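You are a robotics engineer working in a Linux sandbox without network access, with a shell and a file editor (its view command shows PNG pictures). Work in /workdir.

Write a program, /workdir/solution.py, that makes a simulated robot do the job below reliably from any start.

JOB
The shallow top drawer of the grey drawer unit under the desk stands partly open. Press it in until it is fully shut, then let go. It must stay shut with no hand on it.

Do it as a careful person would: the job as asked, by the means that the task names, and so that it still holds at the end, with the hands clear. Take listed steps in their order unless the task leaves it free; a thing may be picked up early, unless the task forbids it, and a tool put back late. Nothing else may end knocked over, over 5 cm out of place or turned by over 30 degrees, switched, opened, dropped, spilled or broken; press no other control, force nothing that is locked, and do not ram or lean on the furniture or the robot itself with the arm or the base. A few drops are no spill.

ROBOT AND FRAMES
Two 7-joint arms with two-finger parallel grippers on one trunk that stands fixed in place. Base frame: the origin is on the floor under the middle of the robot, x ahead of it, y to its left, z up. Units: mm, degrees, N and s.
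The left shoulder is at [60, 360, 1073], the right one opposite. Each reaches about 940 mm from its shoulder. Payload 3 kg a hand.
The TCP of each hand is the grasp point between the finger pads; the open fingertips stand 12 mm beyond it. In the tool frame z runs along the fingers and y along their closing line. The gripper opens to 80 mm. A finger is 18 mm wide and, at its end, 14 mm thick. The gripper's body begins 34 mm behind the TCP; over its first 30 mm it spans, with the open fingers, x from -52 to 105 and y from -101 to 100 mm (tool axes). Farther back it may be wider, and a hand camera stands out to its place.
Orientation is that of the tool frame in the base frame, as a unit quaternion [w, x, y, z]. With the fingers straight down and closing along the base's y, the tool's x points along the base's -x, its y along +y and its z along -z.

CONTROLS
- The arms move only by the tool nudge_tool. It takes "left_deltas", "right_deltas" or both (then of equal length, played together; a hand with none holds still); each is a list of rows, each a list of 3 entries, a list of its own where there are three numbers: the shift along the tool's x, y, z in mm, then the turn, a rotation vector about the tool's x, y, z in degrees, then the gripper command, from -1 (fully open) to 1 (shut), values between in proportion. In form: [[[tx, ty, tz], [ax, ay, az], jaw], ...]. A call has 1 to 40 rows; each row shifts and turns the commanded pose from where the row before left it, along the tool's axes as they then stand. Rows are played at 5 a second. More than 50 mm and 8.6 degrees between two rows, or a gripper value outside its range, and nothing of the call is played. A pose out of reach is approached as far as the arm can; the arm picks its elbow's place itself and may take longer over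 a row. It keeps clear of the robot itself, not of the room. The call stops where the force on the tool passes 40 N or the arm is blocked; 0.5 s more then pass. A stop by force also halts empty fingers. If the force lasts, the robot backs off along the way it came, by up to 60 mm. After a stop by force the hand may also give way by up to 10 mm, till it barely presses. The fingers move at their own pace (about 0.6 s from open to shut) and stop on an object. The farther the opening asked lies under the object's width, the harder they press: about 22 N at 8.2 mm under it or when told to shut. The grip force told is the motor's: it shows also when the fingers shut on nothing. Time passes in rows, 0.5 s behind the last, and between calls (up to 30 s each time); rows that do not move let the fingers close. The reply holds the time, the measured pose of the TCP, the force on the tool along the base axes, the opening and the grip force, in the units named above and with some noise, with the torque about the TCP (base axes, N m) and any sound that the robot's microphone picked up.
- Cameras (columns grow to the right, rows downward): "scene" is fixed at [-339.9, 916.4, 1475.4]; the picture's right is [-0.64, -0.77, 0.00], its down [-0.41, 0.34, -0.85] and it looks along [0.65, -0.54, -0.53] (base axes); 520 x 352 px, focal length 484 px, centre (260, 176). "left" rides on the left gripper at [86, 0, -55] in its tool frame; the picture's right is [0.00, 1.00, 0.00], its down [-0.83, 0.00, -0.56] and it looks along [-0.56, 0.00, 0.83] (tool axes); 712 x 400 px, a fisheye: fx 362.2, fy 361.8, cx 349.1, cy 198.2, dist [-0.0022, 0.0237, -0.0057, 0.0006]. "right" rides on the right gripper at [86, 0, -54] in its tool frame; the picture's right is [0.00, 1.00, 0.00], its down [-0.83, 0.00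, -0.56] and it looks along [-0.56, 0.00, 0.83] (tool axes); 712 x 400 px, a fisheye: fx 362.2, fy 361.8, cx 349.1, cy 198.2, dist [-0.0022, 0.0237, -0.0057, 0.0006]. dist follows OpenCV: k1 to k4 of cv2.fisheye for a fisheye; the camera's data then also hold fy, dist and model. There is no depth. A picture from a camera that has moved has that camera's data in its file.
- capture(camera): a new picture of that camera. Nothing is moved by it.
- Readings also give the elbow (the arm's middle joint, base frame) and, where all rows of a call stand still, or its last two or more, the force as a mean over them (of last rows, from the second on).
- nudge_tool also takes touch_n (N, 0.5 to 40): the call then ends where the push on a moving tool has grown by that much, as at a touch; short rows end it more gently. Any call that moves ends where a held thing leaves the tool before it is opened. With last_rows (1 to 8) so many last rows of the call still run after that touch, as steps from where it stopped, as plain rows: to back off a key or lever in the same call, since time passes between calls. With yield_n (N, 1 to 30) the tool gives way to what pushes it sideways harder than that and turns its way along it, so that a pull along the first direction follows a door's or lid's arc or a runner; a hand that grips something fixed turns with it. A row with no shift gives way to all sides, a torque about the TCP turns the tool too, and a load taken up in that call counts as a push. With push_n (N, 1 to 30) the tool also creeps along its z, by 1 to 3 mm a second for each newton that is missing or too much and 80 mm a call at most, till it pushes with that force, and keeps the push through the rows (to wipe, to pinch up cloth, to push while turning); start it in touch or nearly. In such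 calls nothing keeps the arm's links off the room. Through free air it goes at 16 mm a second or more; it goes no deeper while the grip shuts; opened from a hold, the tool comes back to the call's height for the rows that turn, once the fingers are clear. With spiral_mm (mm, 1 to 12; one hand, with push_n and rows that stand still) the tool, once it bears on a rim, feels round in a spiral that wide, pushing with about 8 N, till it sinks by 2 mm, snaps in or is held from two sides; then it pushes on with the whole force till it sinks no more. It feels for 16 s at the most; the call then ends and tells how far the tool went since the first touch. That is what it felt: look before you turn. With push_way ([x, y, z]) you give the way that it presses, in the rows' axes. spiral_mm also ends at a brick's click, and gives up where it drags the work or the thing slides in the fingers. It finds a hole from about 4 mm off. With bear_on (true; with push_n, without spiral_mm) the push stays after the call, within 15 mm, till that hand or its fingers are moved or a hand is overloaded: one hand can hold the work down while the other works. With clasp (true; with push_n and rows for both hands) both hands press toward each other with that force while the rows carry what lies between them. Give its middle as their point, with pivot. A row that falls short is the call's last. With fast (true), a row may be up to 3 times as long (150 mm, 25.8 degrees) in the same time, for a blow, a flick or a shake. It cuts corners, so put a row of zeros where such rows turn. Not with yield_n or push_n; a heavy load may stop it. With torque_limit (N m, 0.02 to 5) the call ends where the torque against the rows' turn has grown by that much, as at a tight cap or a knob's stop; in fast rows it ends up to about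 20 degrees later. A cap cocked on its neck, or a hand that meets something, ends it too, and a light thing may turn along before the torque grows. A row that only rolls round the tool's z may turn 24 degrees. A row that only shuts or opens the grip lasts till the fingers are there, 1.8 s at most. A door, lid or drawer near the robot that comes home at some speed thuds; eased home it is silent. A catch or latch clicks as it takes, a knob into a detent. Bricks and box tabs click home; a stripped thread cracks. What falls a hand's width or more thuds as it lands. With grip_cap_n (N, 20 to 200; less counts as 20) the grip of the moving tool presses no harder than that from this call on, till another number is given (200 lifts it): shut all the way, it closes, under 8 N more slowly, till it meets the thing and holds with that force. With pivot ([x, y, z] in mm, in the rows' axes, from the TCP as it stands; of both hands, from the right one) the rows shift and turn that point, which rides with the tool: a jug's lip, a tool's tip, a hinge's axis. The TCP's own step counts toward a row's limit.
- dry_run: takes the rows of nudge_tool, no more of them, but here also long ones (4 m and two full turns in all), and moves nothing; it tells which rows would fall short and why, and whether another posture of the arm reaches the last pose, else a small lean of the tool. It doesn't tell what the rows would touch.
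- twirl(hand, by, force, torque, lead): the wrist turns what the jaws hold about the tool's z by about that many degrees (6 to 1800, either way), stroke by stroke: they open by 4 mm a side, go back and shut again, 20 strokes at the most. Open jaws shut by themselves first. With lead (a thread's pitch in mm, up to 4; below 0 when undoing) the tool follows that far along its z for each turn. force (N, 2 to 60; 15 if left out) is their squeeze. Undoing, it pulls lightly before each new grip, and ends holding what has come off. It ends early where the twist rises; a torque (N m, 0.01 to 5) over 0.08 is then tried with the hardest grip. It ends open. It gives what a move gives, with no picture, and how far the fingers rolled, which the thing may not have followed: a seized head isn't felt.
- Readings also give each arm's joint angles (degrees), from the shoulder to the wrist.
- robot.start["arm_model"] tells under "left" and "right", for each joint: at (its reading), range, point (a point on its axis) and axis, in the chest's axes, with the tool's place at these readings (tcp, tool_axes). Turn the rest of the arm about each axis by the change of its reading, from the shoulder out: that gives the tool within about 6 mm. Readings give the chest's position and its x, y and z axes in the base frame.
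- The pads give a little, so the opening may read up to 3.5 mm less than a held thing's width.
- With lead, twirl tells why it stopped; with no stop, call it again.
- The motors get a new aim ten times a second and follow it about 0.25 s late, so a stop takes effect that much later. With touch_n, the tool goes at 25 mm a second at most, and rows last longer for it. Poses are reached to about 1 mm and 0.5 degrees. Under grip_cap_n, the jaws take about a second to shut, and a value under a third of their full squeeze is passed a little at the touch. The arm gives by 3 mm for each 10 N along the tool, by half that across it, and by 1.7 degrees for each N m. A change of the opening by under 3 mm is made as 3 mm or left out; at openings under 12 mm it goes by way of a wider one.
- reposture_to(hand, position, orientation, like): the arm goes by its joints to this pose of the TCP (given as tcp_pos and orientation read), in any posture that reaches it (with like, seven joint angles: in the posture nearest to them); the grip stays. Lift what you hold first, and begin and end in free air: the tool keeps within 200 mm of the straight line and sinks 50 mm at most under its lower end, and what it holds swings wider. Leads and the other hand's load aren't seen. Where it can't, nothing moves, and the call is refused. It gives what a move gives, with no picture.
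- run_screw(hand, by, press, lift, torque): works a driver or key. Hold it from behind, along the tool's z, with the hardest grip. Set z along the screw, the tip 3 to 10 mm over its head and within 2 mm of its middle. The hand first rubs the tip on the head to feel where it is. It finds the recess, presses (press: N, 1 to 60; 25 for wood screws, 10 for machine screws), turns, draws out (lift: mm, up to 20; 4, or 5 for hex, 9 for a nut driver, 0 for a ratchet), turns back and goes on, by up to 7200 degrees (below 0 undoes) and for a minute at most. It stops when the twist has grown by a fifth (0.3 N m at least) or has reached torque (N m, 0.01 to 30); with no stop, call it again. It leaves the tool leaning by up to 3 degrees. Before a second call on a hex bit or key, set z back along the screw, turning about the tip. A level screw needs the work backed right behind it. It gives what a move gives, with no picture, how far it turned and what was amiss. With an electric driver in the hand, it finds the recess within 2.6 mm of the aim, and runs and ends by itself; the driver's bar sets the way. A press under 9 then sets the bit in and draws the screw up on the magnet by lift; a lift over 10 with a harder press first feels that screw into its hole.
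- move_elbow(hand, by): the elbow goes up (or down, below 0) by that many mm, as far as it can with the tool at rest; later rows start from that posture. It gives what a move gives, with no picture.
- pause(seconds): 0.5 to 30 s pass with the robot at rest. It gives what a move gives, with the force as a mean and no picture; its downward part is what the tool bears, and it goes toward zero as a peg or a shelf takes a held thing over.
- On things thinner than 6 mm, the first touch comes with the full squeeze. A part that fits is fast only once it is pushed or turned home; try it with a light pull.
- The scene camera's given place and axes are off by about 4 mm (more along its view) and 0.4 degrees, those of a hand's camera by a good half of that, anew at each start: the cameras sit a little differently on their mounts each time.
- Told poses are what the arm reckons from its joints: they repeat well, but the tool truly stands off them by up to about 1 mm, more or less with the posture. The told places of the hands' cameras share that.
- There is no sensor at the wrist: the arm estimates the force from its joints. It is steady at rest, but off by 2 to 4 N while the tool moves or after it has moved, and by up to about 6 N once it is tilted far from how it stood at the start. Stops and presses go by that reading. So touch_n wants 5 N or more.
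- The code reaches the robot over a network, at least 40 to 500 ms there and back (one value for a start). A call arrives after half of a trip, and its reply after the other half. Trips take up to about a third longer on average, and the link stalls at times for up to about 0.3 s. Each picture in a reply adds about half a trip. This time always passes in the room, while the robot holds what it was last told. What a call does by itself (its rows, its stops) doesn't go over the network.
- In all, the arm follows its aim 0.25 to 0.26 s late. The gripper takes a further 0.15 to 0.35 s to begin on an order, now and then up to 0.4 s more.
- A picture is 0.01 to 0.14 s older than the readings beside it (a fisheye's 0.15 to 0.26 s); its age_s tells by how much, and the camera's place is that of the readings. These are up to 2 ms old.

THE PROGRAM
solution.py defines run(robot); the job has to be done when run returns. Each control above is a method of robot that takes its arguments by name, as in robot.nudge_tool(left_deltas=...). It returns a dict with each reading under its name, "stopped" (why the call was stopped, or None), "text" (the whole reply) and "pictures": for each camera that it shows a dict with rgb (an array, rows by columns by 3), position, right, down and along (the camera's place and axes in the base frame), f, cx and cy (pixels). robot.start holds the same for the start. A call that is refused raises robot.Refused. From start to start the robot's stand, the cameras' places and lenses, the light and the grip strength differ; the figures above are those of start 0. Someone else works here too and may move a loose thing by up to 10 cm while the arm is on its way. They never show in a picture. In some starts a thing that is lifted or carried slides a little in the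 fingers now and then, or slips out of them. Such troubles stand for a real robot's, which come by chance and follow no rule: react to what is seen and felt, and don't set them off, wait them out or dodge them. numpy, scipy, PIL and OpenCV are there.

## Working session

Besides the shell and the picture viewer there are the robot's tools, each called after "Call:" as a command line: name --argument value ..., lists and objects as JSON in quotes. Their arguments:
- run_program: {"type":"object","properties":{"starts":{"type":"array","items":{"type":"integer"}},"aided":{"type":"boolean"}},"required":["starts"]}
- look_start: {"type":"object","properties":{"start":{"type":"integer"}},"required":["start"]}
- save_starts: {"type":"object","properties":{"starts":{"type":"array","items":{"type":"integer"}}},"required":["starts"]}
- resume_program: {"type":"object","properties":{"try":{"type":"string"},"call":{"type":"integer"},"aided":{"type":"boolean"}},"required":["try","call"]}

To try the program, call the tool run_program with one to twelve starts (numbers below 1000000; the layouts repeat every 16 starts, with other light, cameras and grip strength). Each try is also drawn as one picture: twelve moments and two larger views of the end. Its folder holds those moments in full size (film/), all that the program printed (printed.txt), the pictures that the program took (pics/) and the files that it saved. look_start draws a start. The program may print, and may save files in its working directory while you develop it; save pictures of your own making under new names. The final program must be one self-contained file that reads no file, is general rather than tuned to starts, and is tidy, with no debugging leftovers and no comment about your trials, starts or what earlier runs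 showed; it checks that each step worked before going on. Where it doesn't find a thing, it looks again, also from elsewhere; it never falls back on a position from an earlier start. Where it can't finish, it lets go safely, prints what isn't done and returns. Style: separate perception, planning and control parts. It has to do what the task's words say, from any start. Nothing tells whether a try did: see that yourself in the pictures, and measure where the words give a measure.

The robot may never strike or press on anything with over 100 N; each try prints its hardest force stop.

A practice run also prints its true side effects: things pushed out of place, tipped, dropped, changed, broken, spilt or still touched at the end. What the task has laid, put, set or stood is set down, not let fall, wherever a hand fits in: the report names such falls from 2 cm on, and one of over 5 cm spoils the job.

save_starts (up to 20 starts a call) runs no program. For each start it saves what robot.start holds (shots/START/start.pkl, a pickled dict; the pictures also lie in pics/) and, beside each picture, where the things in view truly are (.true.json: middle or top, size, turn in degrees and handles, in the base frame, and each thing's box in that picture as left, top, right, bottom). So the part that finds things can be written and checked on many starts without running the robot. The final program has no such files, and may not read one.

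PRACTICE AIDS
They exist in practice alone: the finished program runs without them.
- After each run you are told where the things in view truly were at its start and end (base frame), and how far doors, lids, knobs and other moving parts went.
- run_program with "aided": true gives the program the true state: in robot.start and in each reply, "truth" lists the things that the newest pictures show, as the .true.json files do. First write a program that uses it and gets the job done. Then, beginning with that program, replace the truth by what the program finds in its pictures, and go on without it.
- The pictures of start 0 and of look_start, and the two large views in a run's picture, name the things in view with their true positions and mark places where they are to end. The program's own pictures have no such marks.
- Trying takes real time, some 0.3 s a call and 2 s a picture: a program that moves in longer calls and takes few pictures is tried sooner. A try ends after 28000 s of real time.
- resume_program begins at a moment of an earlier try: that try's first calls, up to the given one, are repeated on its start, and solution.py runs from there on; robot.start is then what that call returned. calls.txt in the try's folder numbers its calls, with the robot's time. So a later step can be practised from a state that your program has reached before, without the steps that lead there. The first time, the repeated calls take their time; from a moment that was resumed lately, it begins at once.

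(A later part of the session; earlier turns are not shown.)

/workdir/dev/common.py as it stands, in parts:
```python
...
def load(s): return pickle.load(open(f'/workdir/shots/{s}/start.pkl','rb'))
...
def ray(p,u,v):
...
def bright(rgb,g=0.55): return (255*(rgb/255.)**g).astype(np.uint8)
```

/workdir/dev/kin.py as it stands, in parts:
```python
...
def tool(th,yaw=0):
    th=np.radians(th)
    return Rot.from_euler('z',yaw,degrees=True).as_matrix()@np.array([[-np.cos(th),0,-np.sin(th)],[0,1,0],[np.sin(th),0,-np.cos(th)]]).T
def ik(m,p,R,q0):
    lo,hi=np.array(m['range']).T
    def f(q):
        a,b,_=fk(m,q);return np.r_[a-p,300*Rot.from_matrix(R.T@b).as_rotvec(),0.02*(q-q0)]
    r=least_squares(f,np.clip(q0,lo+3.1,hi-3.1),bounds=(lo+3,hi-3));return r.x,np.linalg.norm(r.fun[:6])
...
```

```bash
cd /workdir; cat > dev/kin2.py <<'E'
from kin import *
d=load(0);np.set_printoptions(precision=0,suppress=True,linewidth=150)
for hx,hy in ((562,80),(512,130),(562,30)):
  for hand in ('left','right'):
    m=d['arm_model'][hand]
    for th in (40,45,50,55,60):
      out=[]
      for yaw in (-20,0,20):
        q=np.array(m['at']);es=[]
        for x in (-30,70,155):
            q,e=ik(m,np.array([hx+x,hy,550.]),tool(th,yaw),q);es.append(e)
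        out.append(np.array(es))
        if yaw==0: q0=q
      print(hx,hy,hand,th,*out,q0)
E
cd dev; python3 kin2.py
```

```text
562 80 left 40 [50. 15.  0.] [0. 0. 0.] [ 0. 12. 53.] [ 49.  94. -31.  73.  10. -12.  48.]
562 80 left 45 [60. 34.  0.] [0. 0. 9.] [ 0. 17. 54.] [ 50.  96. -27.  71.  37. -17.  21.]
562 80 left 50 [68. 47.  8.] [ 4.  0. 18.] [ 1. 25. 58.] [ 41.  96. -11.  64.  52. -27. -11.]
562 80 left 55 [80. 63. 31.] [19. 18. 29.] [18. 37. 66.] [ 44.  96. -15.  67.  48. -30.  -2.]
562 80 left 60 [93. 80. 54.] [37. 38. 45.] [36. 52. 76.] [ 48.  96. -20.  70.  47. -30.   6.]
562 80 right 40 [ 0.  0. 28.] [ 0.  0. 19.] [ 0.  0. 24.] [ 36.  96.  -6.  42. -64.  20.  96.]
562 80 right 45 [ 0.  0. 29.] [ 0.  0. 19.] [ 0.  4. 27.] [ 35.  96.  -2.  42. -82.  23. 109.]
562 80 right 50 [ 0.  5. 31.] [15. 16. 20.] [ 1. 14. 47.] [ 34.  96.   2.  42. -94.  26. 116.]
562 80 right 55 [14. 22. 40.] [34. 36. 32.] [21. 26. 57.] [  30.   96.   12.   42. -106.   32.  116.]
562 80 right 60 [33. 40. 53.] [53. 55. 48.] [42. 45. 67.] [  24.   96.   25.   46. -123.   40.  116.]
512 130 left 40 [81. 52. 12.] [23.  7.  0.] [0. 0. 0.] [ 56.  92. -39.  91.  -7. -24.  72.]
512 130 left 45 [87. 71. 33.] [22. 11.  0.] [ 0.  0. 11.] [ 59.  96. -38.  91.   8. -27.  63.]
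512 130 left 50 [93. 83. 53.] [26. 20.  4.] [ 0.  0. 19.] [ 56.  96. -30.  87.  29. -30.  38.]
512 130 left 55 [102.  95.  69.] [35. 33. 24.] [ 3. 13. 31.] [ 57.  96. -29.  85.  37. -30.  30.]
512 130 left 60 [113. 109.  88.] [49. 50. 44.] [23. 32. 47.] [ 59.  96. -30.  86.  42. -30.  28.]
512 130 right 40 [ 0.  0. 24.] [ 0.  0. 12.] [ 0.  0. 14.] [ 42.  96.  -6.  43. -64.  24. 100.]
512 130 right 45 [ 0.  0. 25.] [ 0.  0. 12.] [ 0. 10. 16.] [ 41.  96.  -3.  42. -78.  26. 111.]
512 130 right 50 [ 0.  6. 30.] [ 6. 10. 15.] [ 0. 19. 46.] [ 43.  96.  -5.  42. -82.  28. 116.]
512 130 right 55 [14. 22. 40.] [25. 30. 31.] [17. 29. 56.] [ 46.  96. -10.  42. -78.  29. 116.]
512 130 right 60 [32. 40. 53.] [44. 49. 48.] [37. 46. 67.] [  35.   96.   16.   43. -109.   41.  116.]
562 30 left 40 [28.  0.  0.] [0. 0. 0.] [0. 0. 0.] [ 50.  96. -36.  66. -13.  -5.  75.]
562 30 left 45 [37. 13.  1.] [0. 0. 7.] [0. 0. 0.] [ 49.  96. -40.  59. -53.  -2. 116.]
562 30 left 50 [46. 26. 11.] [ 0.  3. 35.] [20. 46. 79.] [ 48.  96. -17.  63.  57. -22.  -7.]
562 30 left 55 [58. 44. 27.] [11. 19. 44.] [34. 56. 86.] [ 44.  96. -10.  62.  55. -30. -12.]
562 30 left 60 [73. 63. 48.] [31. 39. 56.] [50. 69. 95.] [ 49.  96. -16.  65.  53. -30.  -3.]
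562 30 right 40 [0. 0. 5.] [0. 0. 0.] [1. 0. 9.] [ 38.  96. -17.  47. -55.  12.  96.]
562 30 right 45 [0. 0. 6.] [0. 5. 0.] [ 9.  0. 19.] [ 36.  96. -12.  44. -77.  16. 113.]
562 30 right 50 [ 0.  2. 13.] [ 2. 26. 11.] [20.  4. 29.] [  17.   96.   27.   49. -124.   34.  116.]
562 30 right 55 [14. 21. 28.] [41. 43. 28.] [35. 26. 39.] [  12.   96.   35.   54. -136.   42.  116.]
562 30 right 60 [33. 39. 45.] [60. 63. 44.] [53. 47. 53.] [   9.   96.   40.   59. -144.   47.  116.]
```

```bash
cd /workdir; cat > dev/kin3.py <<'E'
from kin import *
def fkj(m,q):
    R=np.eye(3);t=np.zeros(3);P=[];A=[]
    for i in range(7):
        p=m['point'][i];a=m['axis'][i];P.append(R@p+t);A.append(R@a)
        r=cv2.Rodrigues(a*np.radians(q[i]-m['at'][i]))[0]
        t=t+R@(p-r@p);R=R@r
    x=R@m['tcp']+t;P=np.array(P);A=np.array(A)
    return x+[0,0,1073],R@m['tool_axes'].T,np.vstack([np.cross(A,x-P).T,300*A.T])*np.pi/180
def ik2(m,p,R,q,mg=5):
    lo,hi=m['range'].T;lo=lo+mg;hi=hi-mg
    for it in range(80):
        a,b,J=fkj(m,q);e=np.r_[p-a,300*cv2.Rodrigues(R@b.T)[0].ravel()];n=np.linalg.norm(e)
        if n<0.3: break
        e=e*min(1,40/n);free=np.ones(7,bool)
        for k in range(4):
            Jf=J*free;dq=Jf.T@np.linalg.solve(Jf@Jf.T+0.05*np.eye(6),e)
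            bad=((q<=lo)&(dq<0))|((q>=hi)&(dq>0))
            if not bad.any():break
            free&=~bad
        q=np.clip(q+dq*min(1,6/(abs(dq).max()+1e-9)),lo,hi)
    return q,n
if __name__=='__main__':
  d=load(0)
  for hand,offs in (('left',(0,60,120,160)),('right',(-60,-120,-160))):
    m={k:np.array(v,float) for k,v in d['arm_model'][hand].items()}
    for th in (35,40,45,50,55):
      for off in offs:
        row=[]
        for hx,hy in ((562,30),(562,80),(512,130)):
          s=''
          for phi in range(-60,61,15):
            R=Rot.from_euler('x',phi,degrees=True).as_matrix()@tool(th)
            q=m['at'].copy();w=0
            for x in (-15,70,155):
                q,e=ik2(m,np.array([hx+x,hy+off,545.]),R,q);w=max(w,e)
            s+='#' if w<1 else '+' if w<10 else '.'
          row.append(s)
        print(hand,th,f'{off:5d}',*row)
E
cd dev; time python3 kin3.py
```

```text
left 35     0 ....##+.. ....###+. .....####
left 35    60 ....####. .....###+ .....####
left 35   120 .....###+ .....#### ......###
left 35   160 .....#### .....+### ......###
left 40     0 ....###.. ....+###. .....####
left 40    60 ....+###. .....###+ .....#+##
left 40   120 .....#### .....+.## .......+#
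left 40   160 .....++## .......## ......+.#
left 45     0 .....##.. ......##. ......+##
left 45    60 ......##. ......+## .......##
left 45   120 .......## .......## ........#
left 45   160 .......## ........# ........+
left 50     0 ......#.. ......+#. .......##
left 50    60 ......+#+ .......## ........#
left 50   120 .......## ........# ........+
left 50   160 ........# ........# .........
left 55     0 ......++. .......#+ .......+#
left 55    60 .......#+ ........# ........#
left 55   120 ........# ........# .........
left 55   160 ........# ......... .........
right 35   -60 ..+##.... ...++.... ...##+...
right 35  -120 .####.... ..###.... ..###....
right 35  -160 .###..... .+###.... .####....
right 40   -60 ..###.... ...++.... ...##....
right 40  -120 .###+.... ..###.... .+###....
right 40  -160 +###..... .###+.... .####....
right 45   -60 ..##..... ...+..... ...#+....
right 45  -120 .##...... ..#+..... .+##.....
right 45  -160 ##+...... .##...... .###.....
right 50   -60 ..#...... ...+..... ...#.....
right 50  -120 +#+...... .+#...... .+#+.....
right 50  -160 ##....... .#+...... +##......
right 55   -60 .++...... ......... .........
right 55  -120 +#....... .+....... .##......
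right 55  -160 #+....... +#....... +#+......
real	0m26.454s
user	0m26.417s
sys	0m0.096s
```

```bash
cd /workdir; cat > dev/kin4.py <<'E'
from kin3 import *
np.set_printoptions(precision=0,suppress=True,linewidth=170)
d=load(0)
for hand,offs in (('left',(0,110)),('right',(0,-110))):
    m={k:np.array(v,float) for k,v in d['arm_model'][hand].items()}
    for th in (90,75,60):
      for off in offs:
       for sg in (1,-1):
        row=[]
        for hx,hy in ((562,30),(562,80),(512,130)):
            R=tool(th)@np.diag([-1,-1,1])
            q=np.array([40,85,0,100,sg*140,80,-20.]);w=[]
            for x in (-110,-15,70,160):
                q,e=ik2(m,np.array([hx+x,hy+off,545. if off==0 else 520]),R,q);w.append(e)
                if x==-15:qa=q
            row.append(np.array(w))
            if hy==80: qq=(qa,q)
        print(hand,th,f'{off:4d}',f'{sg:2d}',*row,*qq)
# side wall and the robot's own platform
p=d['pictures']['right']
for uv in ((40,0),(70,140),(150,310)):
    r=ray(p,*uv);print('wall',p['position']-r*p['position'][2]/r[2])
p=load(10)['pictures']['scene']
for uv in ((243,257),(327,328),(508,195)):
    r=ray(p,*uv);print('platform',p['position']+r*(740-p['position'][2])/r[2])
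E
cd dev; time python3 kin4.py
```

```text
left 90    0  1 [86. 80. 84. 99.] [64. 58. 63. 78.] [54. 39. 38. 48.] [-15.  94.  31. 110. 159. 100. -37.] [-12.  94.  34.  85. 159.  76. -32.]
left 90    0 -1 [ 0.  0.  0. 22.] [0. 0. 0. 8.] [0. 0. 0. 0.] [  40.   85.    4.   97. -139.   94.   -2.] [  26.   94.    4.   65. -153.   73.  -13.]
left 90  110  1 [56. 48. 53. 70.] [38. 29. 35. 52.] [33. 15. 13. 25.] [-18.  94.  23. 109. 159. 101. -30.] [-16.  94.  28.  85. 159.  77. -26.]
left 90  110 -1 [ 0.  0.  0. 18.] [0. 0. 0. 7.] [0. 0. 0. 0.] [  36.   88.   -2.  101. -143.   97.    8.] [  20.   94.   -1.   72. -159.   76.   -4.]
left 75    0  1 [ 89.  89.  95. 109.] [63. 64. 73. 87.] [42. 37. 44. 57.] [-24.  94.  35. 113. 159.  86. -41.] [-17.  94.  38.  85. 159.  62. -33.]
left 75    0 -1 [0. 0. 0. 0.] [0. 0. 0. 0.] [0. 0. 0. 0.] [  35.   77.    5.  103. -142.   78.   -4.] [  27.   88.    1.   68. -147.   55.  -14.]
left 75  110  1 [44. 45. 55. 72.] [20. 22. 33. 52.] [ 4.  0.  3. 20.] [-29.  94.  30. 112. 159.  85. -38.] [-22.  94.  34.  85. 159.  61. -30.]
left 75  110 -1 [0. 0. 0. 0.] [0. 0. 0. 0.] [0. 0. 0. 0.] [  33.   80.   -2.  108. -149.   80.    6.] [  24.   89.   -6.   74. -154.   57.   -2.]
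left 60    0  1 [109. 115. 123. 132.] [ 83.  92. 103. 113.] [53. 62. 75. 88.] [-32.  94.  37. 114. 159.  71. -43.] [-18.  94.  39.  79. 159.  44. -28.]
left 60    0 -1 [0. 0. 0. 0.] [0. 0. 0. 0.] [0. 0. 0. 0.] [  30.   71.    7.  104. -144.   60.   -9.] [  22.   85.    5.   66. -143.   37.  -24.]
left 60  110  1 [58. 69. 82. 94.] [31. 46. 61. 76.] [ 0. 14. 32. 50.] [-40.  94.  34. 114. 159.  68. -44.] [-24.  94.  36.  80. 159.  43. -29.]
left 60  110 -1 [0. 0. 0. 0.] [0. 0. 0. 0.] [0. 0. 0. 0.] [  28.   73.   -1.  110. -154.   62.    2.] [  20.   85.   -4.   72. -155.   37.   -7.]
right 90    0  1 [112. 106. 111. 125.] [134. 129. 133. 147.] [162. 153. 153. 161.] [ -4.  94.  37. 102. 159.  93. -40.] [ -2.  94.  38.  79. 159.  71. -33.]
right 90    0 -1 [ 0.  0.  4. 43.] [ 0.  0. 23. 59.] [ 0.  5. 26. 59.] [  46.   94.   11.   71. -135.   87.  -19.] [  39.   94.    3.   55. -139.   65.  -22.]
right 90 -110  1 [79. 73. 77. 93.] [100.  94.  98. 113.] [128. 117. 116. 125.] [-10.  94.  31. 106. 159.  96. -36.] [ -8.  94.  34.  83. 159.  74. -30.]
right 90 -110 -1 [ 0.  0.  0. 28.] [ 0.  0.  9. 40.] [ 0.  0.  8. 38.] [  42.   91.    6.   85. -138.   91.   -7.] [  32.   94.    2.   63. -147.   70.  -14.]
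right 75    0  1 [119. 118. 123. 135.] [144. 142. 146. 157.] [173. 166. 166. 173.] [-10.  94.  39. 104. 159.  81. -39.] [ -4.  94.  40.  77. 159.  57. -30.]
right 75    0 -1 [ 0.  0.  0. 19.] [ 0.  0.  0. 40.] [ 0.  0.  0. 37.] [  41.   86.   14.   79. -134.   74.  -21.] [  36.   94.    6.   50. -133.   50.  -30.]
right 75 -110  1 [74. 74. 82. 97.] [ 99.  98. 105. 118.] [129. 122. 124. 132.] [-18.  94.  34. 109. 159.  83. -38.] [-11.  94.  36.  81. 159.  60. -29.]
right 75 -110 -1 [0. 0. 0. 1.] [ 0.  0.  0. 17.] [0. 0. 0. 9.] [  37.   83.    8.   92. -140.   76.  -10.] [  33.   94.   -1.   57. -139.   51.  -18.]
right 60    0  1 [140. 143. 149. 155.] [165. 166. 169. 174.] [192. 188. 189. 192.] [-14.  94.  40. 104. 159.  68. -35.] [  2.  94.  36.  63. 159.  34. -15.]
right 60    0 -1 [ 0.  0.  0. 10.] [ 0.  0.  0. 31.] [ 0.  0.  0. 26.] [  35.   81.   17.   82. -131.   59.  -28.] [  33.   94.    6.   46. -119.   36.  -44.]
right 60 -110  1 [ 89.  97. 106. 117.] [115. 120. 127. 136.] [142. 141. 145. 151.] [-24.  94.  36. 109. 159.  69. -37.] [ -9.  94.  35.  73. 159.  40. -20.]
right 60 -110 -1 [0. 0. 0. 0.] [0. 0. 0. 6.] [0. 0. 0. 0.] [  31.   78.   10.   94. -140.   59.  -15.] [  27.   94.    4.   53. -133.   35.  -31.]
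wall [  330. -1050.     0.]
wall [  775. -1074.     0.]
wall [ 1586. -1054.     0.]
platform [148. 496. 740.]
platform [-214.  487.  740.]
platform [-189. -486.  740.]
real	0m3.165s
user	0m3.013s
sys	0m0.134s
```

```bash
cd /workdir; cat > solution.py <<'E'
import numpy as np, pickle
from scipy.spatial.transform import Rotation as Rot

def pose(st,h):
    w,x,y,z=st[h+'_orientation']; return np.array(st[h+'_tcp_pos'],float),Rot.from_quat([x,y,z,w])
def fwd(dip):
    a=np.radians(dip); return Rot.from_matrix(np.array([[np.sin(a),0,np.cos(a)],[0,-1,0],[np.cos(a),0,-np.sin(a)]]).T)
def rows(st,h,p,R=None,jaw=1,step=30):
    p0,R0=pose(st,h); R=R0 if R is None else R
    rv=(R0.inv()*R).as_rotvec(degrees=True); d=np.asarray(p)-p0
    n=int(max(1,np.ceil(np.linalg.norm(d)/step),np.ceil(np.linalg.norm(rv)/6)))
    return [[(R0*Rot.from_rotvec(rv*i/n,degrees=True)).inv().apply(d/n).tolist(),(rv/n).tolist(),jaw] for i in range(n)]
def show(tag,st):
    print(tag,st['t'],st['left_tcp_pos'],st['left_force'],st['left_joint angles'],st['stopped'],[l for l in st['text'].split('\n') if 'sound' in l or 'hear' in l])
def run(robot):
    st=robot.start
    h=np.array([t for t in (st['truth']['things'] if isinstance(st['truth'],dict) else st['truth']) if 'drawer' in t['name']][0]['handles'][0])
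    views={}
    st=robot.nudge_tool(right_deltas=rows(st,'right',[400,-360,880],jaw=-1)); show('r',st); print(st['text'],list(st['pictures']))
    st=robot.nudge_tool(left_deltas=rows(st,'left',[420,300,900])); show('l',st)
    q=fwd(20).as_quat()
    st=robot.reposture_to(hand='left',position=[480,200,880],orientation=[q[3],q[0],q[1],q[2]],like=[35,40,0,135,-145,70,0]); show('rep',st); print(st['text'])
    for k,(p,dip) in enumerate((([h[0]-60,h[1],780],15),([h[0]-60,h[1],640],15))):
        st=robot.nudge_tool(left_deltas=rows(st,'left',p,fwd(dip))); show('view',st)
        views['v%d'%k]=robot.capture(camera='left')['pictures']['left']
    st=robot.nudge_tool(left_deltas=rows(st,'left',h+[-40,0,36],fwd(20))); show('pre',st)
    views['pre']=robot.capture(camera='left')['pictures']['left']
    r=robot.dry_run(left_deltas=rows(st,'left',h+[160,0,36],fwd(20))); print({k:v for k,v in r.items() if k!='truth'})
    r=robot.dry_run(left_deltas=rows(st,'left',h+[460,0,36],fwd(20),step=100)); print({k:v for k,v in r.items() if k!='truth'})
    st=robot.nudge_tool(left_deltas=rows(st,'left',h+[10,0,36],fwd(20),step=10)); show('near',st)
    for x in list(range(16,40,4))+list(range(40,125,14))+list(range(126,160,2)):
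        st=robot.nudge_tool(left_deltas=rows(st,'left',h+[x,0,36],fwd(20),step=4),touch_n=25); show('push%d'%x,st)
        if st['stopped'] or np.linalg.norm(st['left_force'])>28: break
    print(st['text'])
    st=robot.nudge_tool(left_deltas=rows(st,'left',h+[20,0,36],fwd(20),step=10)); show('back',st)
    views['back']=robot.capture(camera='left')['pictures']['left']
    for k,(p,dip) in enumerate((([h[0]+20,h[1],640],15),([h[0]+20,h[1],780],20))):
        st=robot.nudge_tool(left_deltas=rows(st,'left',p,fwd(dip))); show('view',st)
        views['e%d'%k]=robot.capture(camera='left')['pictures']['left']
    views['er']=robot.capture(camera='right')['pictures']['right']
    views['es']=robot.capture(camera='scene')['pictures']['scene']
    pickle.dump(views,open('views.pkl','wb'))
E
```

```text
(no output)
```

Call:
run_program --starts '[0]' --aided true

```text
start 0: the program ran to its end; ended at 47 s after 46 calls; force stops 1, the hardest at 46 N; side effects: none; picture: runs/002_start0/film.png
truly, at the start (base frame, mm): top pedestal drawer middle [803.0, 80.0, 503.0], slid to 120.0 (shut 0.0, open 455.0); stubby screwdriver middle [711.0, 150.0, 507.0], turned -1.0 degrees; flat screwdriver middle [782.0, 207.0, 506.0], turned 4.0 degrees
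truly, at the end (base frame, mm): top pedestal drawer middle [923.0, 80.0, 503.0], slid to 0.0 (shut 0.0, open 455.0)
truly, parts that move: top pedestal drawer slides from 0 (shut) to 455 (open) mm: 120 at the start, 0 to 120 on the way, 0 at the end; middle pedestal drawer slides from 0 (shut) to 455 (open) mm: 0 at the start, 0 to 0 on the way, 0 at the end
1] None []
push132 32.6 [693.8, 79.9, 551.2] [-1.5, -2.7, -1.5] [37.7, 83.2, -9.8, 75.9, -138.6, 47.3, -6.4] None []
push134 33.4 [696.4, 80.2, 552.8] [-1.1, -2.2, -2.1] [37.7, 83.5, -9.8, 75.5, -137.8, 47.9, -6.9] None []
push136 34.1 [697.9, 80.4, 551.4] [-0.2, -2.4, -2.3] [37.5, 83.7, -10.0, 75.0, -138.3, 47.2, -7.1] None []
push138 34.9 [699.9, 79.6, 551.9] [-0.3, -1.8, -2.7] [37.2, 83.9, -9.7, 74.3, -137.9, 47.1, -6.9] None []
push140 35.7 [701.8, 80.3, 551.8] [-1.1, -1.6, -3.1] [37.2, 84.1, -10.0, 73.9, -138.2, 46.6, -7.5] None []
push142 36.4 [703.9, 79.7, 551.8] [-0.5, -1.4, -2.8] [36.8, 84.3, -9.8, 73.2, -137.6, 46.0, -7.9] None []
push144 37.2 [705.0, 79.6, 552.4] [-3.8, -1.3, -1.7] [37.0, 84.5, -10.1, 73.2, -138.3, 46.7, -7.3] None []
push146 38.0 [704.9, 79.5, 552.4] [-10.8, -0.3, 1.2] [36.9, 84.4, -9.9, 73.1, -137.9, 46.3, -7.4] None []
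push148 38.9 [705.0, 79.5, 552.4] [-24.6, 1.9, 9.2] [36.9, 84.5, -10.0, 72.9, -137.9, 46.0, -7.8] None []
push150 40.0 [704.8, 80.4, 551.8] [0.1, -1.1, -2.3] [37.1, 84.6, -10.2, 73.1, -137.8, 46.6, -7.6] stopped in row 2 (left hand): the force on the tool passed its limit at 46 N (the readings are from after the stop); the commanded pose is now the measured one []
t: 40.0
left_tcp_pos: [704.8, 80.4, 551.8]
left_orientation: [-0.001, 0.818, 0.0, 0.576]
left_force: [0.1, -1.1, -2.3]
left_wrist_torque: [-0.09, -0.08, 0.05]
left_opening: 5.5
left_grip_force: 2.7
left_joint angles: [37.1, 84.6, -10.2, 73.1, -137.8, 46.6, -7.6]
left_elbow: [325.9, 177.1, 1022.0]
right_tcp_pos: [400.5, -359.2, 879.4]
right_orientation: [0.0, 0.0, 1.0, 0.0]
right_force: [-2.3, 3.1, 0.5]
right_wrist_torque: [-0.33, -0.26, 0.03]
right_opening: 80.0
right_grip_force: 0.2
right_joint angles: [1.6, -12.0, -1.7, 166.9, -0.8, 25.1, 0.6]
right_elbow: [74.9, -362.1, 1398.8]
left joints allow a turn about the tool's z of: [210.0, -150.0]
chest position: [0.2, 0.2, 1073.1]
chest axes: [[1.0, 0.0, -0.0001], [0.0, 1.0, -0.0001], [0.0001, 0.0001, 1.0]]
stops so far: 1, the hardest at 46 N
stopped in row 2 (left hand): the force on the tool passed its limit at 46 N (the readings are from after the stop); the commanded pose is now the measured one
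back 43.2 [582.1, 80.6, 552.5] [1.7, -1.5, -1.7] [46.5, 75.2, -8.1, 98.4, -135.8, 59.7, 1.4] None []
view 44.6 [582.2, 79.1, 640.2] [-0.2, -2.3, -2.6] [50.1, 62.5, -10.2, 111.2, -134.6, 63.6, 1.6] None []
view 46.3 [581.4, 80.7, 780.0] [0.3, -1.2, -1.9] [50.5, 38.0, -13.5, 126.0, -136.1, 52.1, -6.0] None []
```

```bash
cd /workdir/runs/002_start0; ls . pics; grep -E '^(r|l|rep|view|pre|near|push[0-9]+) |^\{' printed.txt | cut -c1-420 | sed -E 's/ None \[\]//' | head -32; grep -n -iE 'click|thud|heard|micro' printed.txt calls.txt | head
```

```text
.:
calls.txt
film
film.png
pics
printed.txt
solution.py
views.pkl

pics:
000_left.json
000_left.png
000_right.json
000_right.png
000_scene.json
000_scene.png
006_left.json
006_left.png
008_left.json
008_left.png
010_left.json
010_left.png
047_left.json
047_left.png
049_left.json
049_left.png
052_left.json
052_left.png
053_right.json
053_right.png
054_scene.json
054_scene.png
r 2.2 [533.5, 276.4, 812.1] [-0.5, -0.2, -0.4] [7.5, 18.2, 2.3, 140.6, -1.9, 21.1, 11.3]
l 3.7 [418.9, 300.1, 899.5] [0.7, -1.2, -1.3] [6.9, -12.3, 2.9, 162.7, 1.3, 29.3, 8.5]
rep 7.9 [479.8, 199.7, 880.5] [0.5, -1.9, -2.2] [43.3, 5.3, -13.2, 159.0, -146.1, 55.9, -8.1]
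view 9.7 [502.0, 80.5, 779.5] [-0.3, -0.7, -1.5] [54.2, 34.8, -7.7, 137.5, -130.5, 66.5, -3.6]
view 11.4 [502.2, 79.9, 639.4] [0.7, -0.9, -0.8] [52.8, 59.5, -4.8, 121.6, -130.5, 72.2, 3.6]
pre 12.8 [521.7, 79.7, 552.1] [-0.1, -1.3, -1.2] [49.2, 72.8, -4.7, 107.0, -133.8, 66.7, 3.2]
{'stopped': None, 'text': 'every row is in reach', 'every row is in reach': '', 'pictures': {}}
{'stopped': None, 'text': 'left hand would fall short: row 4, 5, 6 (row 4: joint 2 at its end (1 is at the shoulder); short by 72.0 mm and 0.0 degrees; no clear posture reaches the last pose from here)', 'left hand would fall short': 'row 4, 5, 6 (row 4: joint 2 at its end (1 is at the shoulder); short by 72.0 mm and 0.0 degrees; no clear posture reaches the last pose from here)', 'pictures': {}}
near 14.8 [572.8, 80.3, 552.3] [-0.2, -0.8, -1.2] [46.1, 74.7, -6.7, 99.8, -135.5, 61.6, 0.9]
push16 15.8 [577.2, 79.4, 551.6] [0.2, -1.1, -1.2] [45.8, 75.1, -6.8, 99.0, -135.7, 61.1, 0.6]
push20 16.7 [582.3, 79.2, 551.3] [-0.2, -0.9, -1.3] [45.6, 75.3, -7.2, 98.3, -136.5, 60.6, 0.7]
push24 17.5 [585.3, 80.6, 552.6] [-2.8, -1.0, -0.5] [45.2, 75.1, -7.2, 98.0, -136.0, 59.8, -0.1]
push28 18.4 [589.4, 80.2, 552.6] [-4.4, -0.5, -0.1] [45.1, 75.5, -7.3, 97.3, -136.3, 59.8, 0.2]
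push32 19.4 [593.9, 79.8, 551.3] [-4.7, -0.4, 0.8] [44.8, 75.9, -7.5, 96.4, -136.4, 59.4, -0.1]
push36 20.4 [597.3, 80.0, 551.5] [-5.8, -1.6, -2.6] [44.7, 76.1, -7.6, 95.8, -136.4, 59.2, -0.6]
push40 21.4 [601.8, 79.8, 551.6] [-6.1, -1.8, -2.9] [44.2, 76.2, -7.8, 95.1, -136.9, 58.2, -0.6]
push54 22.7 [616.3, 80.0, 551.7] [-4.8, -2.5, -3.3] [43.3, 77.0, -8.2, 92.6, -137.3, 56.6, -1.2]
push68 24.1 [629.8, 80.2, 552.1] [-4.6, -3.2, -2.4] [42.4, 77.9, -8.6, 90.2, -137.9, 55.4, -1.5]
push82 25.4 [643.7, 80.4, 551.9] [-4.9, -3.4, -3.1] [41.6, 78.9, -8.9, 87.3, -137.4, 54.0, -3.1]
push96 26.8 [658.8, 80.6, 552.0] [-4.0, -2.5, -2.9] [40.4, 80.0, -9.2, 84.2, -137.7, 52.1, -4.2]
push110 28.2 [672.3, 80.2, 552.2] [-5.5, -1.2, -2.2] [39.5, 81.2, -9.5, 81.3, -138.3, 50.7, -4.6]
push124 29.6 [685.1, 80.3, 552.1] [-5.5, -0.7, -2.9] [38.5, 82.3, -9.7, 78.2, -138.3, 48.9, -5.8]
push126 30.3 [689.8, 79.2, 553.4] [-1.3, -1.9, -1.9] [38.2, 82.6, -9.8, 77.2, -138.3, 48.5, -6.1] None ['heard: click']
push128 31.1 [690.3, 80.2, 551.4] [-1.1, -2.9, -1.7] [37.9, 82.9, -9.6, 76.7, -137.9, 47.8, -6.5]
push130 31.8 [692.2, 79.5, 552.6] [-1.0, -2.7, -1.6] [37.9, 83.0, -9.7, 76.4, -137.6, 48.0, -7.1]
push132 32.6 [693.8, 79.9, 551.2] [-1.5, -2.7, -1.5] [37.7, 83.2, -9.8, 75.9, -138.6, 47.3, -6.4]
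push134 33.4 [696.4, 80.2, 552.8] [-1.1, -2.2, -2.1] [37.7, 83.5, -9.8, 75.5, -137.8, 47.9, -6.9]
push136 34.1 [697.9, 80.4, 551.4] [-0.2, -2.4, -2.3] [37.5, 83.7, -10.0, 75.0, -138.3, 47.2, -7.1]
push138 34.9 [699.9, 79.6, 551.9] [-0.3, -1.8, -2.7] [37.2, 83.9, -9.7, 74.3, -137.9, 47.1, -6.9]
push140 35.7 [701.8, 80.3, 551.8] [-1.1, -1.6, -3.1] [37.2, 84.1, -10.0, 73.9, -138.2, 46.6, -7.5]
push142 36.4 [703.9, 79.7, 551.8] [-0.5, -1.4, -2.8] [36.8, 84.3, -9.8, 73.2, -137.6, 46.0, -7.9]
push144 37.2 [705.0, 79.6, 552.4] [-3.8, -1.3, -1.7] [37.0, 84.5, -10.1, 73.2, -138.3, 46.7, -7.3]
printed.txt:62:push126 30.3 [689.8, 79.2, 553.4] [-1.3, -1.9, -1.9] [38.2, 82.6, -9.8, 77.2, -138.3, 48.5, -6.1] None ['heard: click']
```

View /workdir/runs/002_start0/film.png

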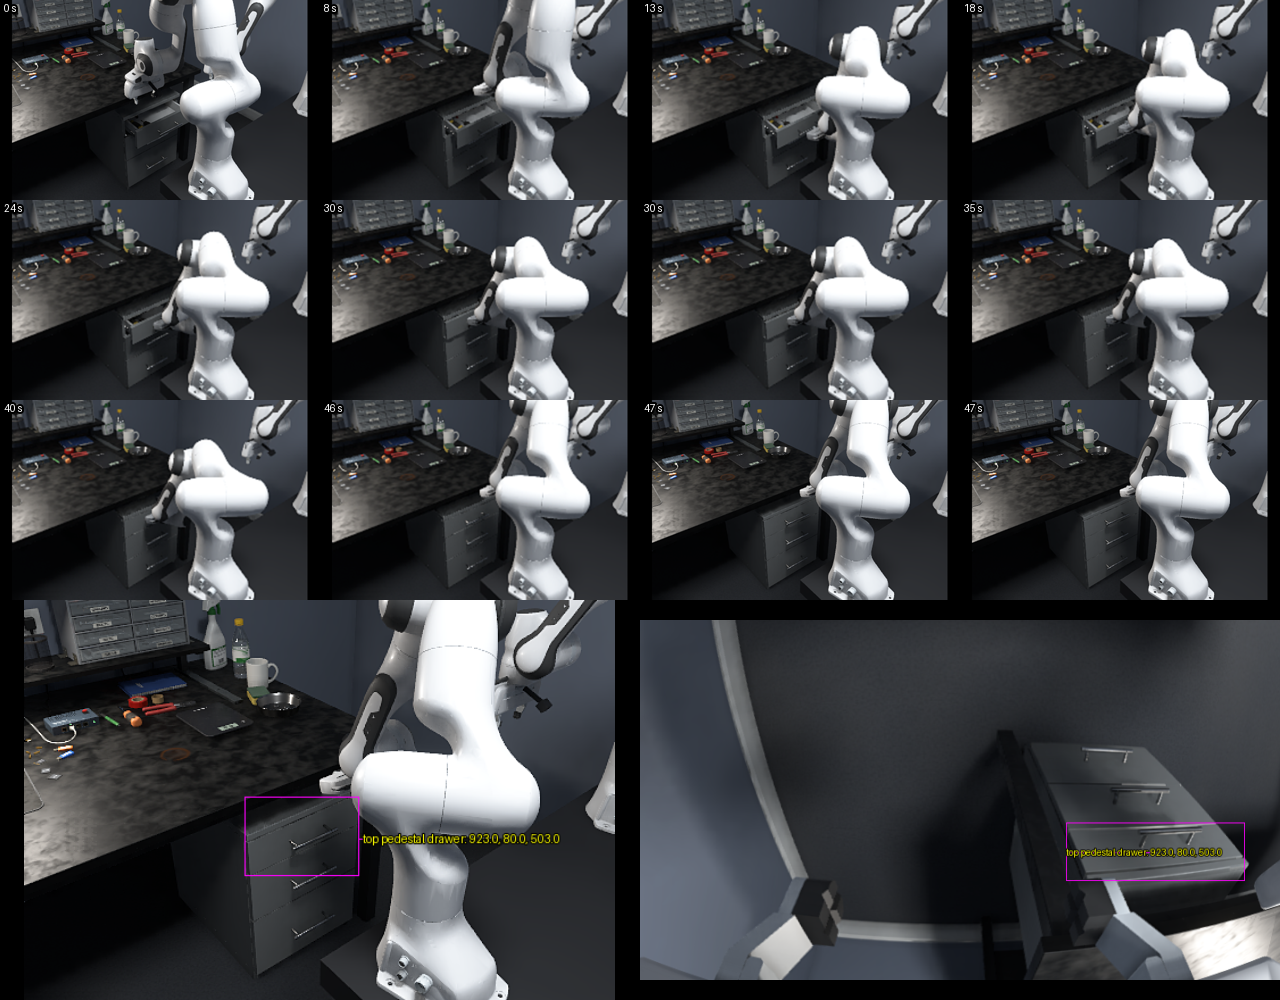

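```bash
cd /workdir/dev; python3 -c "
from common import *
v=pickle.load(open('../runs/002_start0/views.pkl','rb'))
ims=[bright(v[k]['rgb'],0.75) for k in ('v0','v1','pre','back','e0','e1')]
Image.fromarray(np.vstack([np.hstack(ims[i*2:i*2+2]) for i in range(3)])).save('../pics/views.png')
"
```

```text
(no output)
```

View /workdir/pics/views.png

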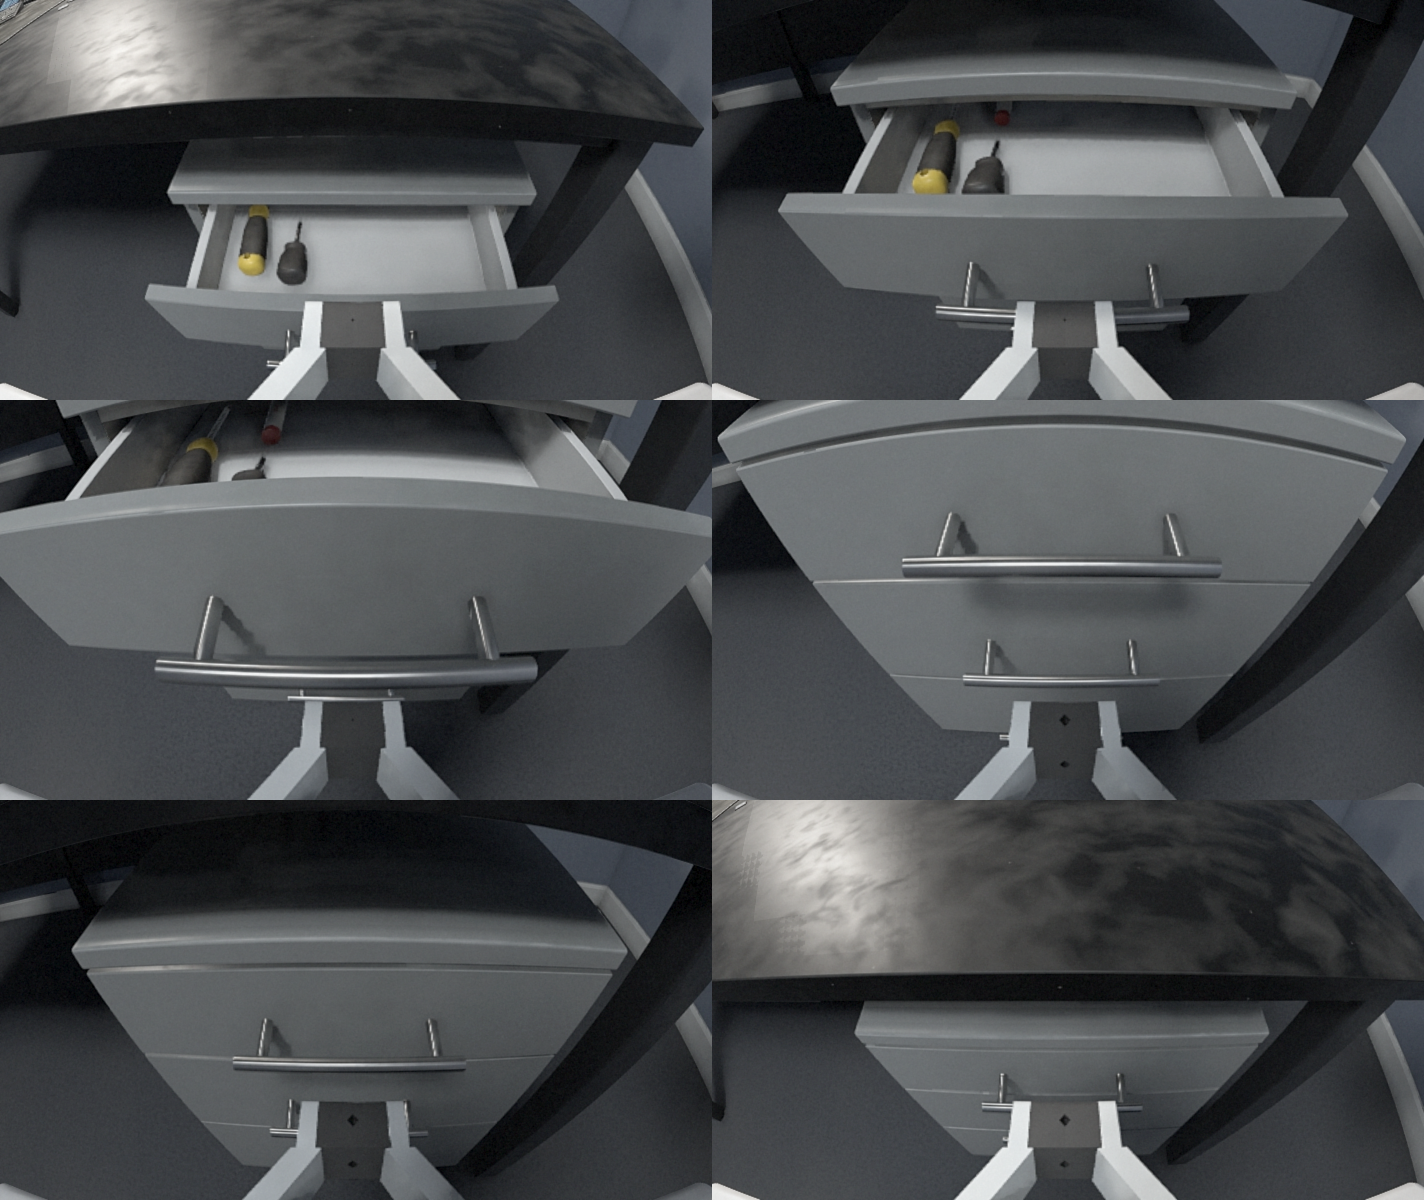

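```bash
cd /workdir/dev; python3 -c "
from common import *
np.set_printoptions(precision=1,suppress=True)
v=pickle.load(open('../runs/002_start0/views.pkl','rb'))
def on(k,u,w,ax,val):
    p=v[k];r=ray(p,u,w);return p['position']+r*(val-p['position'][ax])/r[ax]
for n,k,x,pts in (('topfront','v1',598,[(67,209),(636,214)]),('topback','v1',616,[(74,193),(628,198)]),('bottom','v1',598,[(132,287),(570,290)]),('bottom','pre',598,[(70,245),(633,245)]),('post','pre',598,[(213,200),(477,200)]),
 ('slabtop','v1',718,[(119,87),(584,91)]),('slabbot','v1',718,[(124,105),(578,108)]),('slabtop','e0',718,[(72,149),(628,149)]),('slabbot','e0',718,[(82,166),(617,167)]),('paneltop','e0',718,[(87,170),(612,171)]),
 ('paneltop','back',718,[(25,68),(675,68),(350,26)]),('slabbot','back',718,[(18,62),(682,63),(350,14)]),('panelbot','back',718,[(101,181),(598,183)]),('mid','back',718,[(178,274),(520,275)]),('low','back',718,[(230,328),(468,329)])):
    print(n,k,*[on(k,*p,0,x) for p in pts])
print('bar',on('pre',156,267,2,516),on('pre',537,267,2,516),on('back',191,167,2,516),on('back',509,169,2,516))
print('wall',on('v1',132,193,2,560),on('v1',175,110,2,560),on('v1',572,197,2,560),on('v1',529,112,2,560))
"
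```

```text
topfront v1 [598.  280.8 576.2] [ 598.  -124.5  574.2]
topback v1 [616.  286.9 572.8] [ 616.  -129.3  570.9]
bottom v1 [598.  285.2 459.2] [ 598.  -128.6  457.8]
bottom pre [598.  286.8 457.1] [ 598.  -137.6  453.9]
post pre [598.  145.9 514.5] [598.   17.3 514. ]
slabtop v1 [718.  284.3 598.4] [ 718.  -125.6  597.2]
slabbot v1 [718.  287.2 578.7] [ 718.  -127.3  578.3]
slabtop e0 [718.  284.4 599.2] [ 718.  -124.7  599.8]
slabbot e0 [718.  285.1 581.4] [ 718. -125.  581.]
paneltop e0 [718.  282.5 576.9] [ 718.  -122.4  576.5]
paneltop back [718.  284.1 571.2] [ 718.  -122.5  574.2] [718.   80.9 571.2]
slabbot back [718.  287.3 576.8] [ 718.  -126.2  579.1] [718.   81.  577.7]
panelbot back [718.  284.  455.4] [ 718.  -124.8  455.7]
mid back [718.  285.7 274.1] [ 718.  -127.2  274.4]
low back [718.  289.5  35. ] [ 718.  -134.6   32. ]
bar [560.  166.1 516. ] [559.7  -4.1 516. ] [678.1 164.2 516. ] [677.8  -3.5 516. ]
wall [627.3 241.7 560. ] [729.6 242.7 560. ] [625.9 -83.6 560. ] [730.  -84.9 560. ]
```

Call:
save_starts --starts '[16,17,18,19,20,21,22,23,24,25,26,27,28,29,30,31]'

```text
shots/16: start.pkl, pics/000_scene.true.json, pics/000_right.true.json, pics/000_left.true.json
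shots/17: start.pkl, pics/000_scene.true.json, pics/000_right.true.json, pics/000_left.true.json
shots/18: start.pkl, pics/000_scene.true.json, pics/000_right.true.json, pics/000_left.true.json
shots/19: start.pkl, pics/000_scene.true.json, pics/000_right.true.json, pics/000_left.true.json
shots/20: start.pkl, pics/000_scene.true.json, pics/000_right.true.json, pics/000_left.true.json
shots/21: start.pkl, pics/000_scene.true.json, pics/000_right.true.json, pics/000_left.true.json
shots/22: start.pkl, pics/000_scene.true.json, pics/000_right.true.json, pics/000_left.true.json
shots/23: start.pkl, pics/000_scene.true.json, pics/000_right.true.json, pics/000_left.true.json
shots/24: start.pkl, pics/000_scene.true.json, pics/000_right.true.json, pics/000_left.true.json
shots/25: start.pkl, pics/000_scene.true.json, pics/000_right.true.json, pics/000_left.true.json
shots/26: start.pkl, pics/000_scene.true.json, pics/000_right.true.json, pics/000_left.true.json
shots/27: start.pkl, pics/000_scene.true.json, pics/000_right.true.json, pics/000_left.true.json
shots/28: start.pkl, pics/000_scene.true.json, pics/000_right.true.json, pics/000_left.true.json
shots/29: start.pkl, pics/000_scene.true.json, pics/000_right.true.json, pics/000_left.true.json
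shots/30: start.pkl, pics/000_scene.true.json, pics/000_right.true.json, pics/000_left.true.json
shots/31: start.pkl, pics/000_scene.true.json, pics/000_right.true.json, pics/000_left.true.json
```

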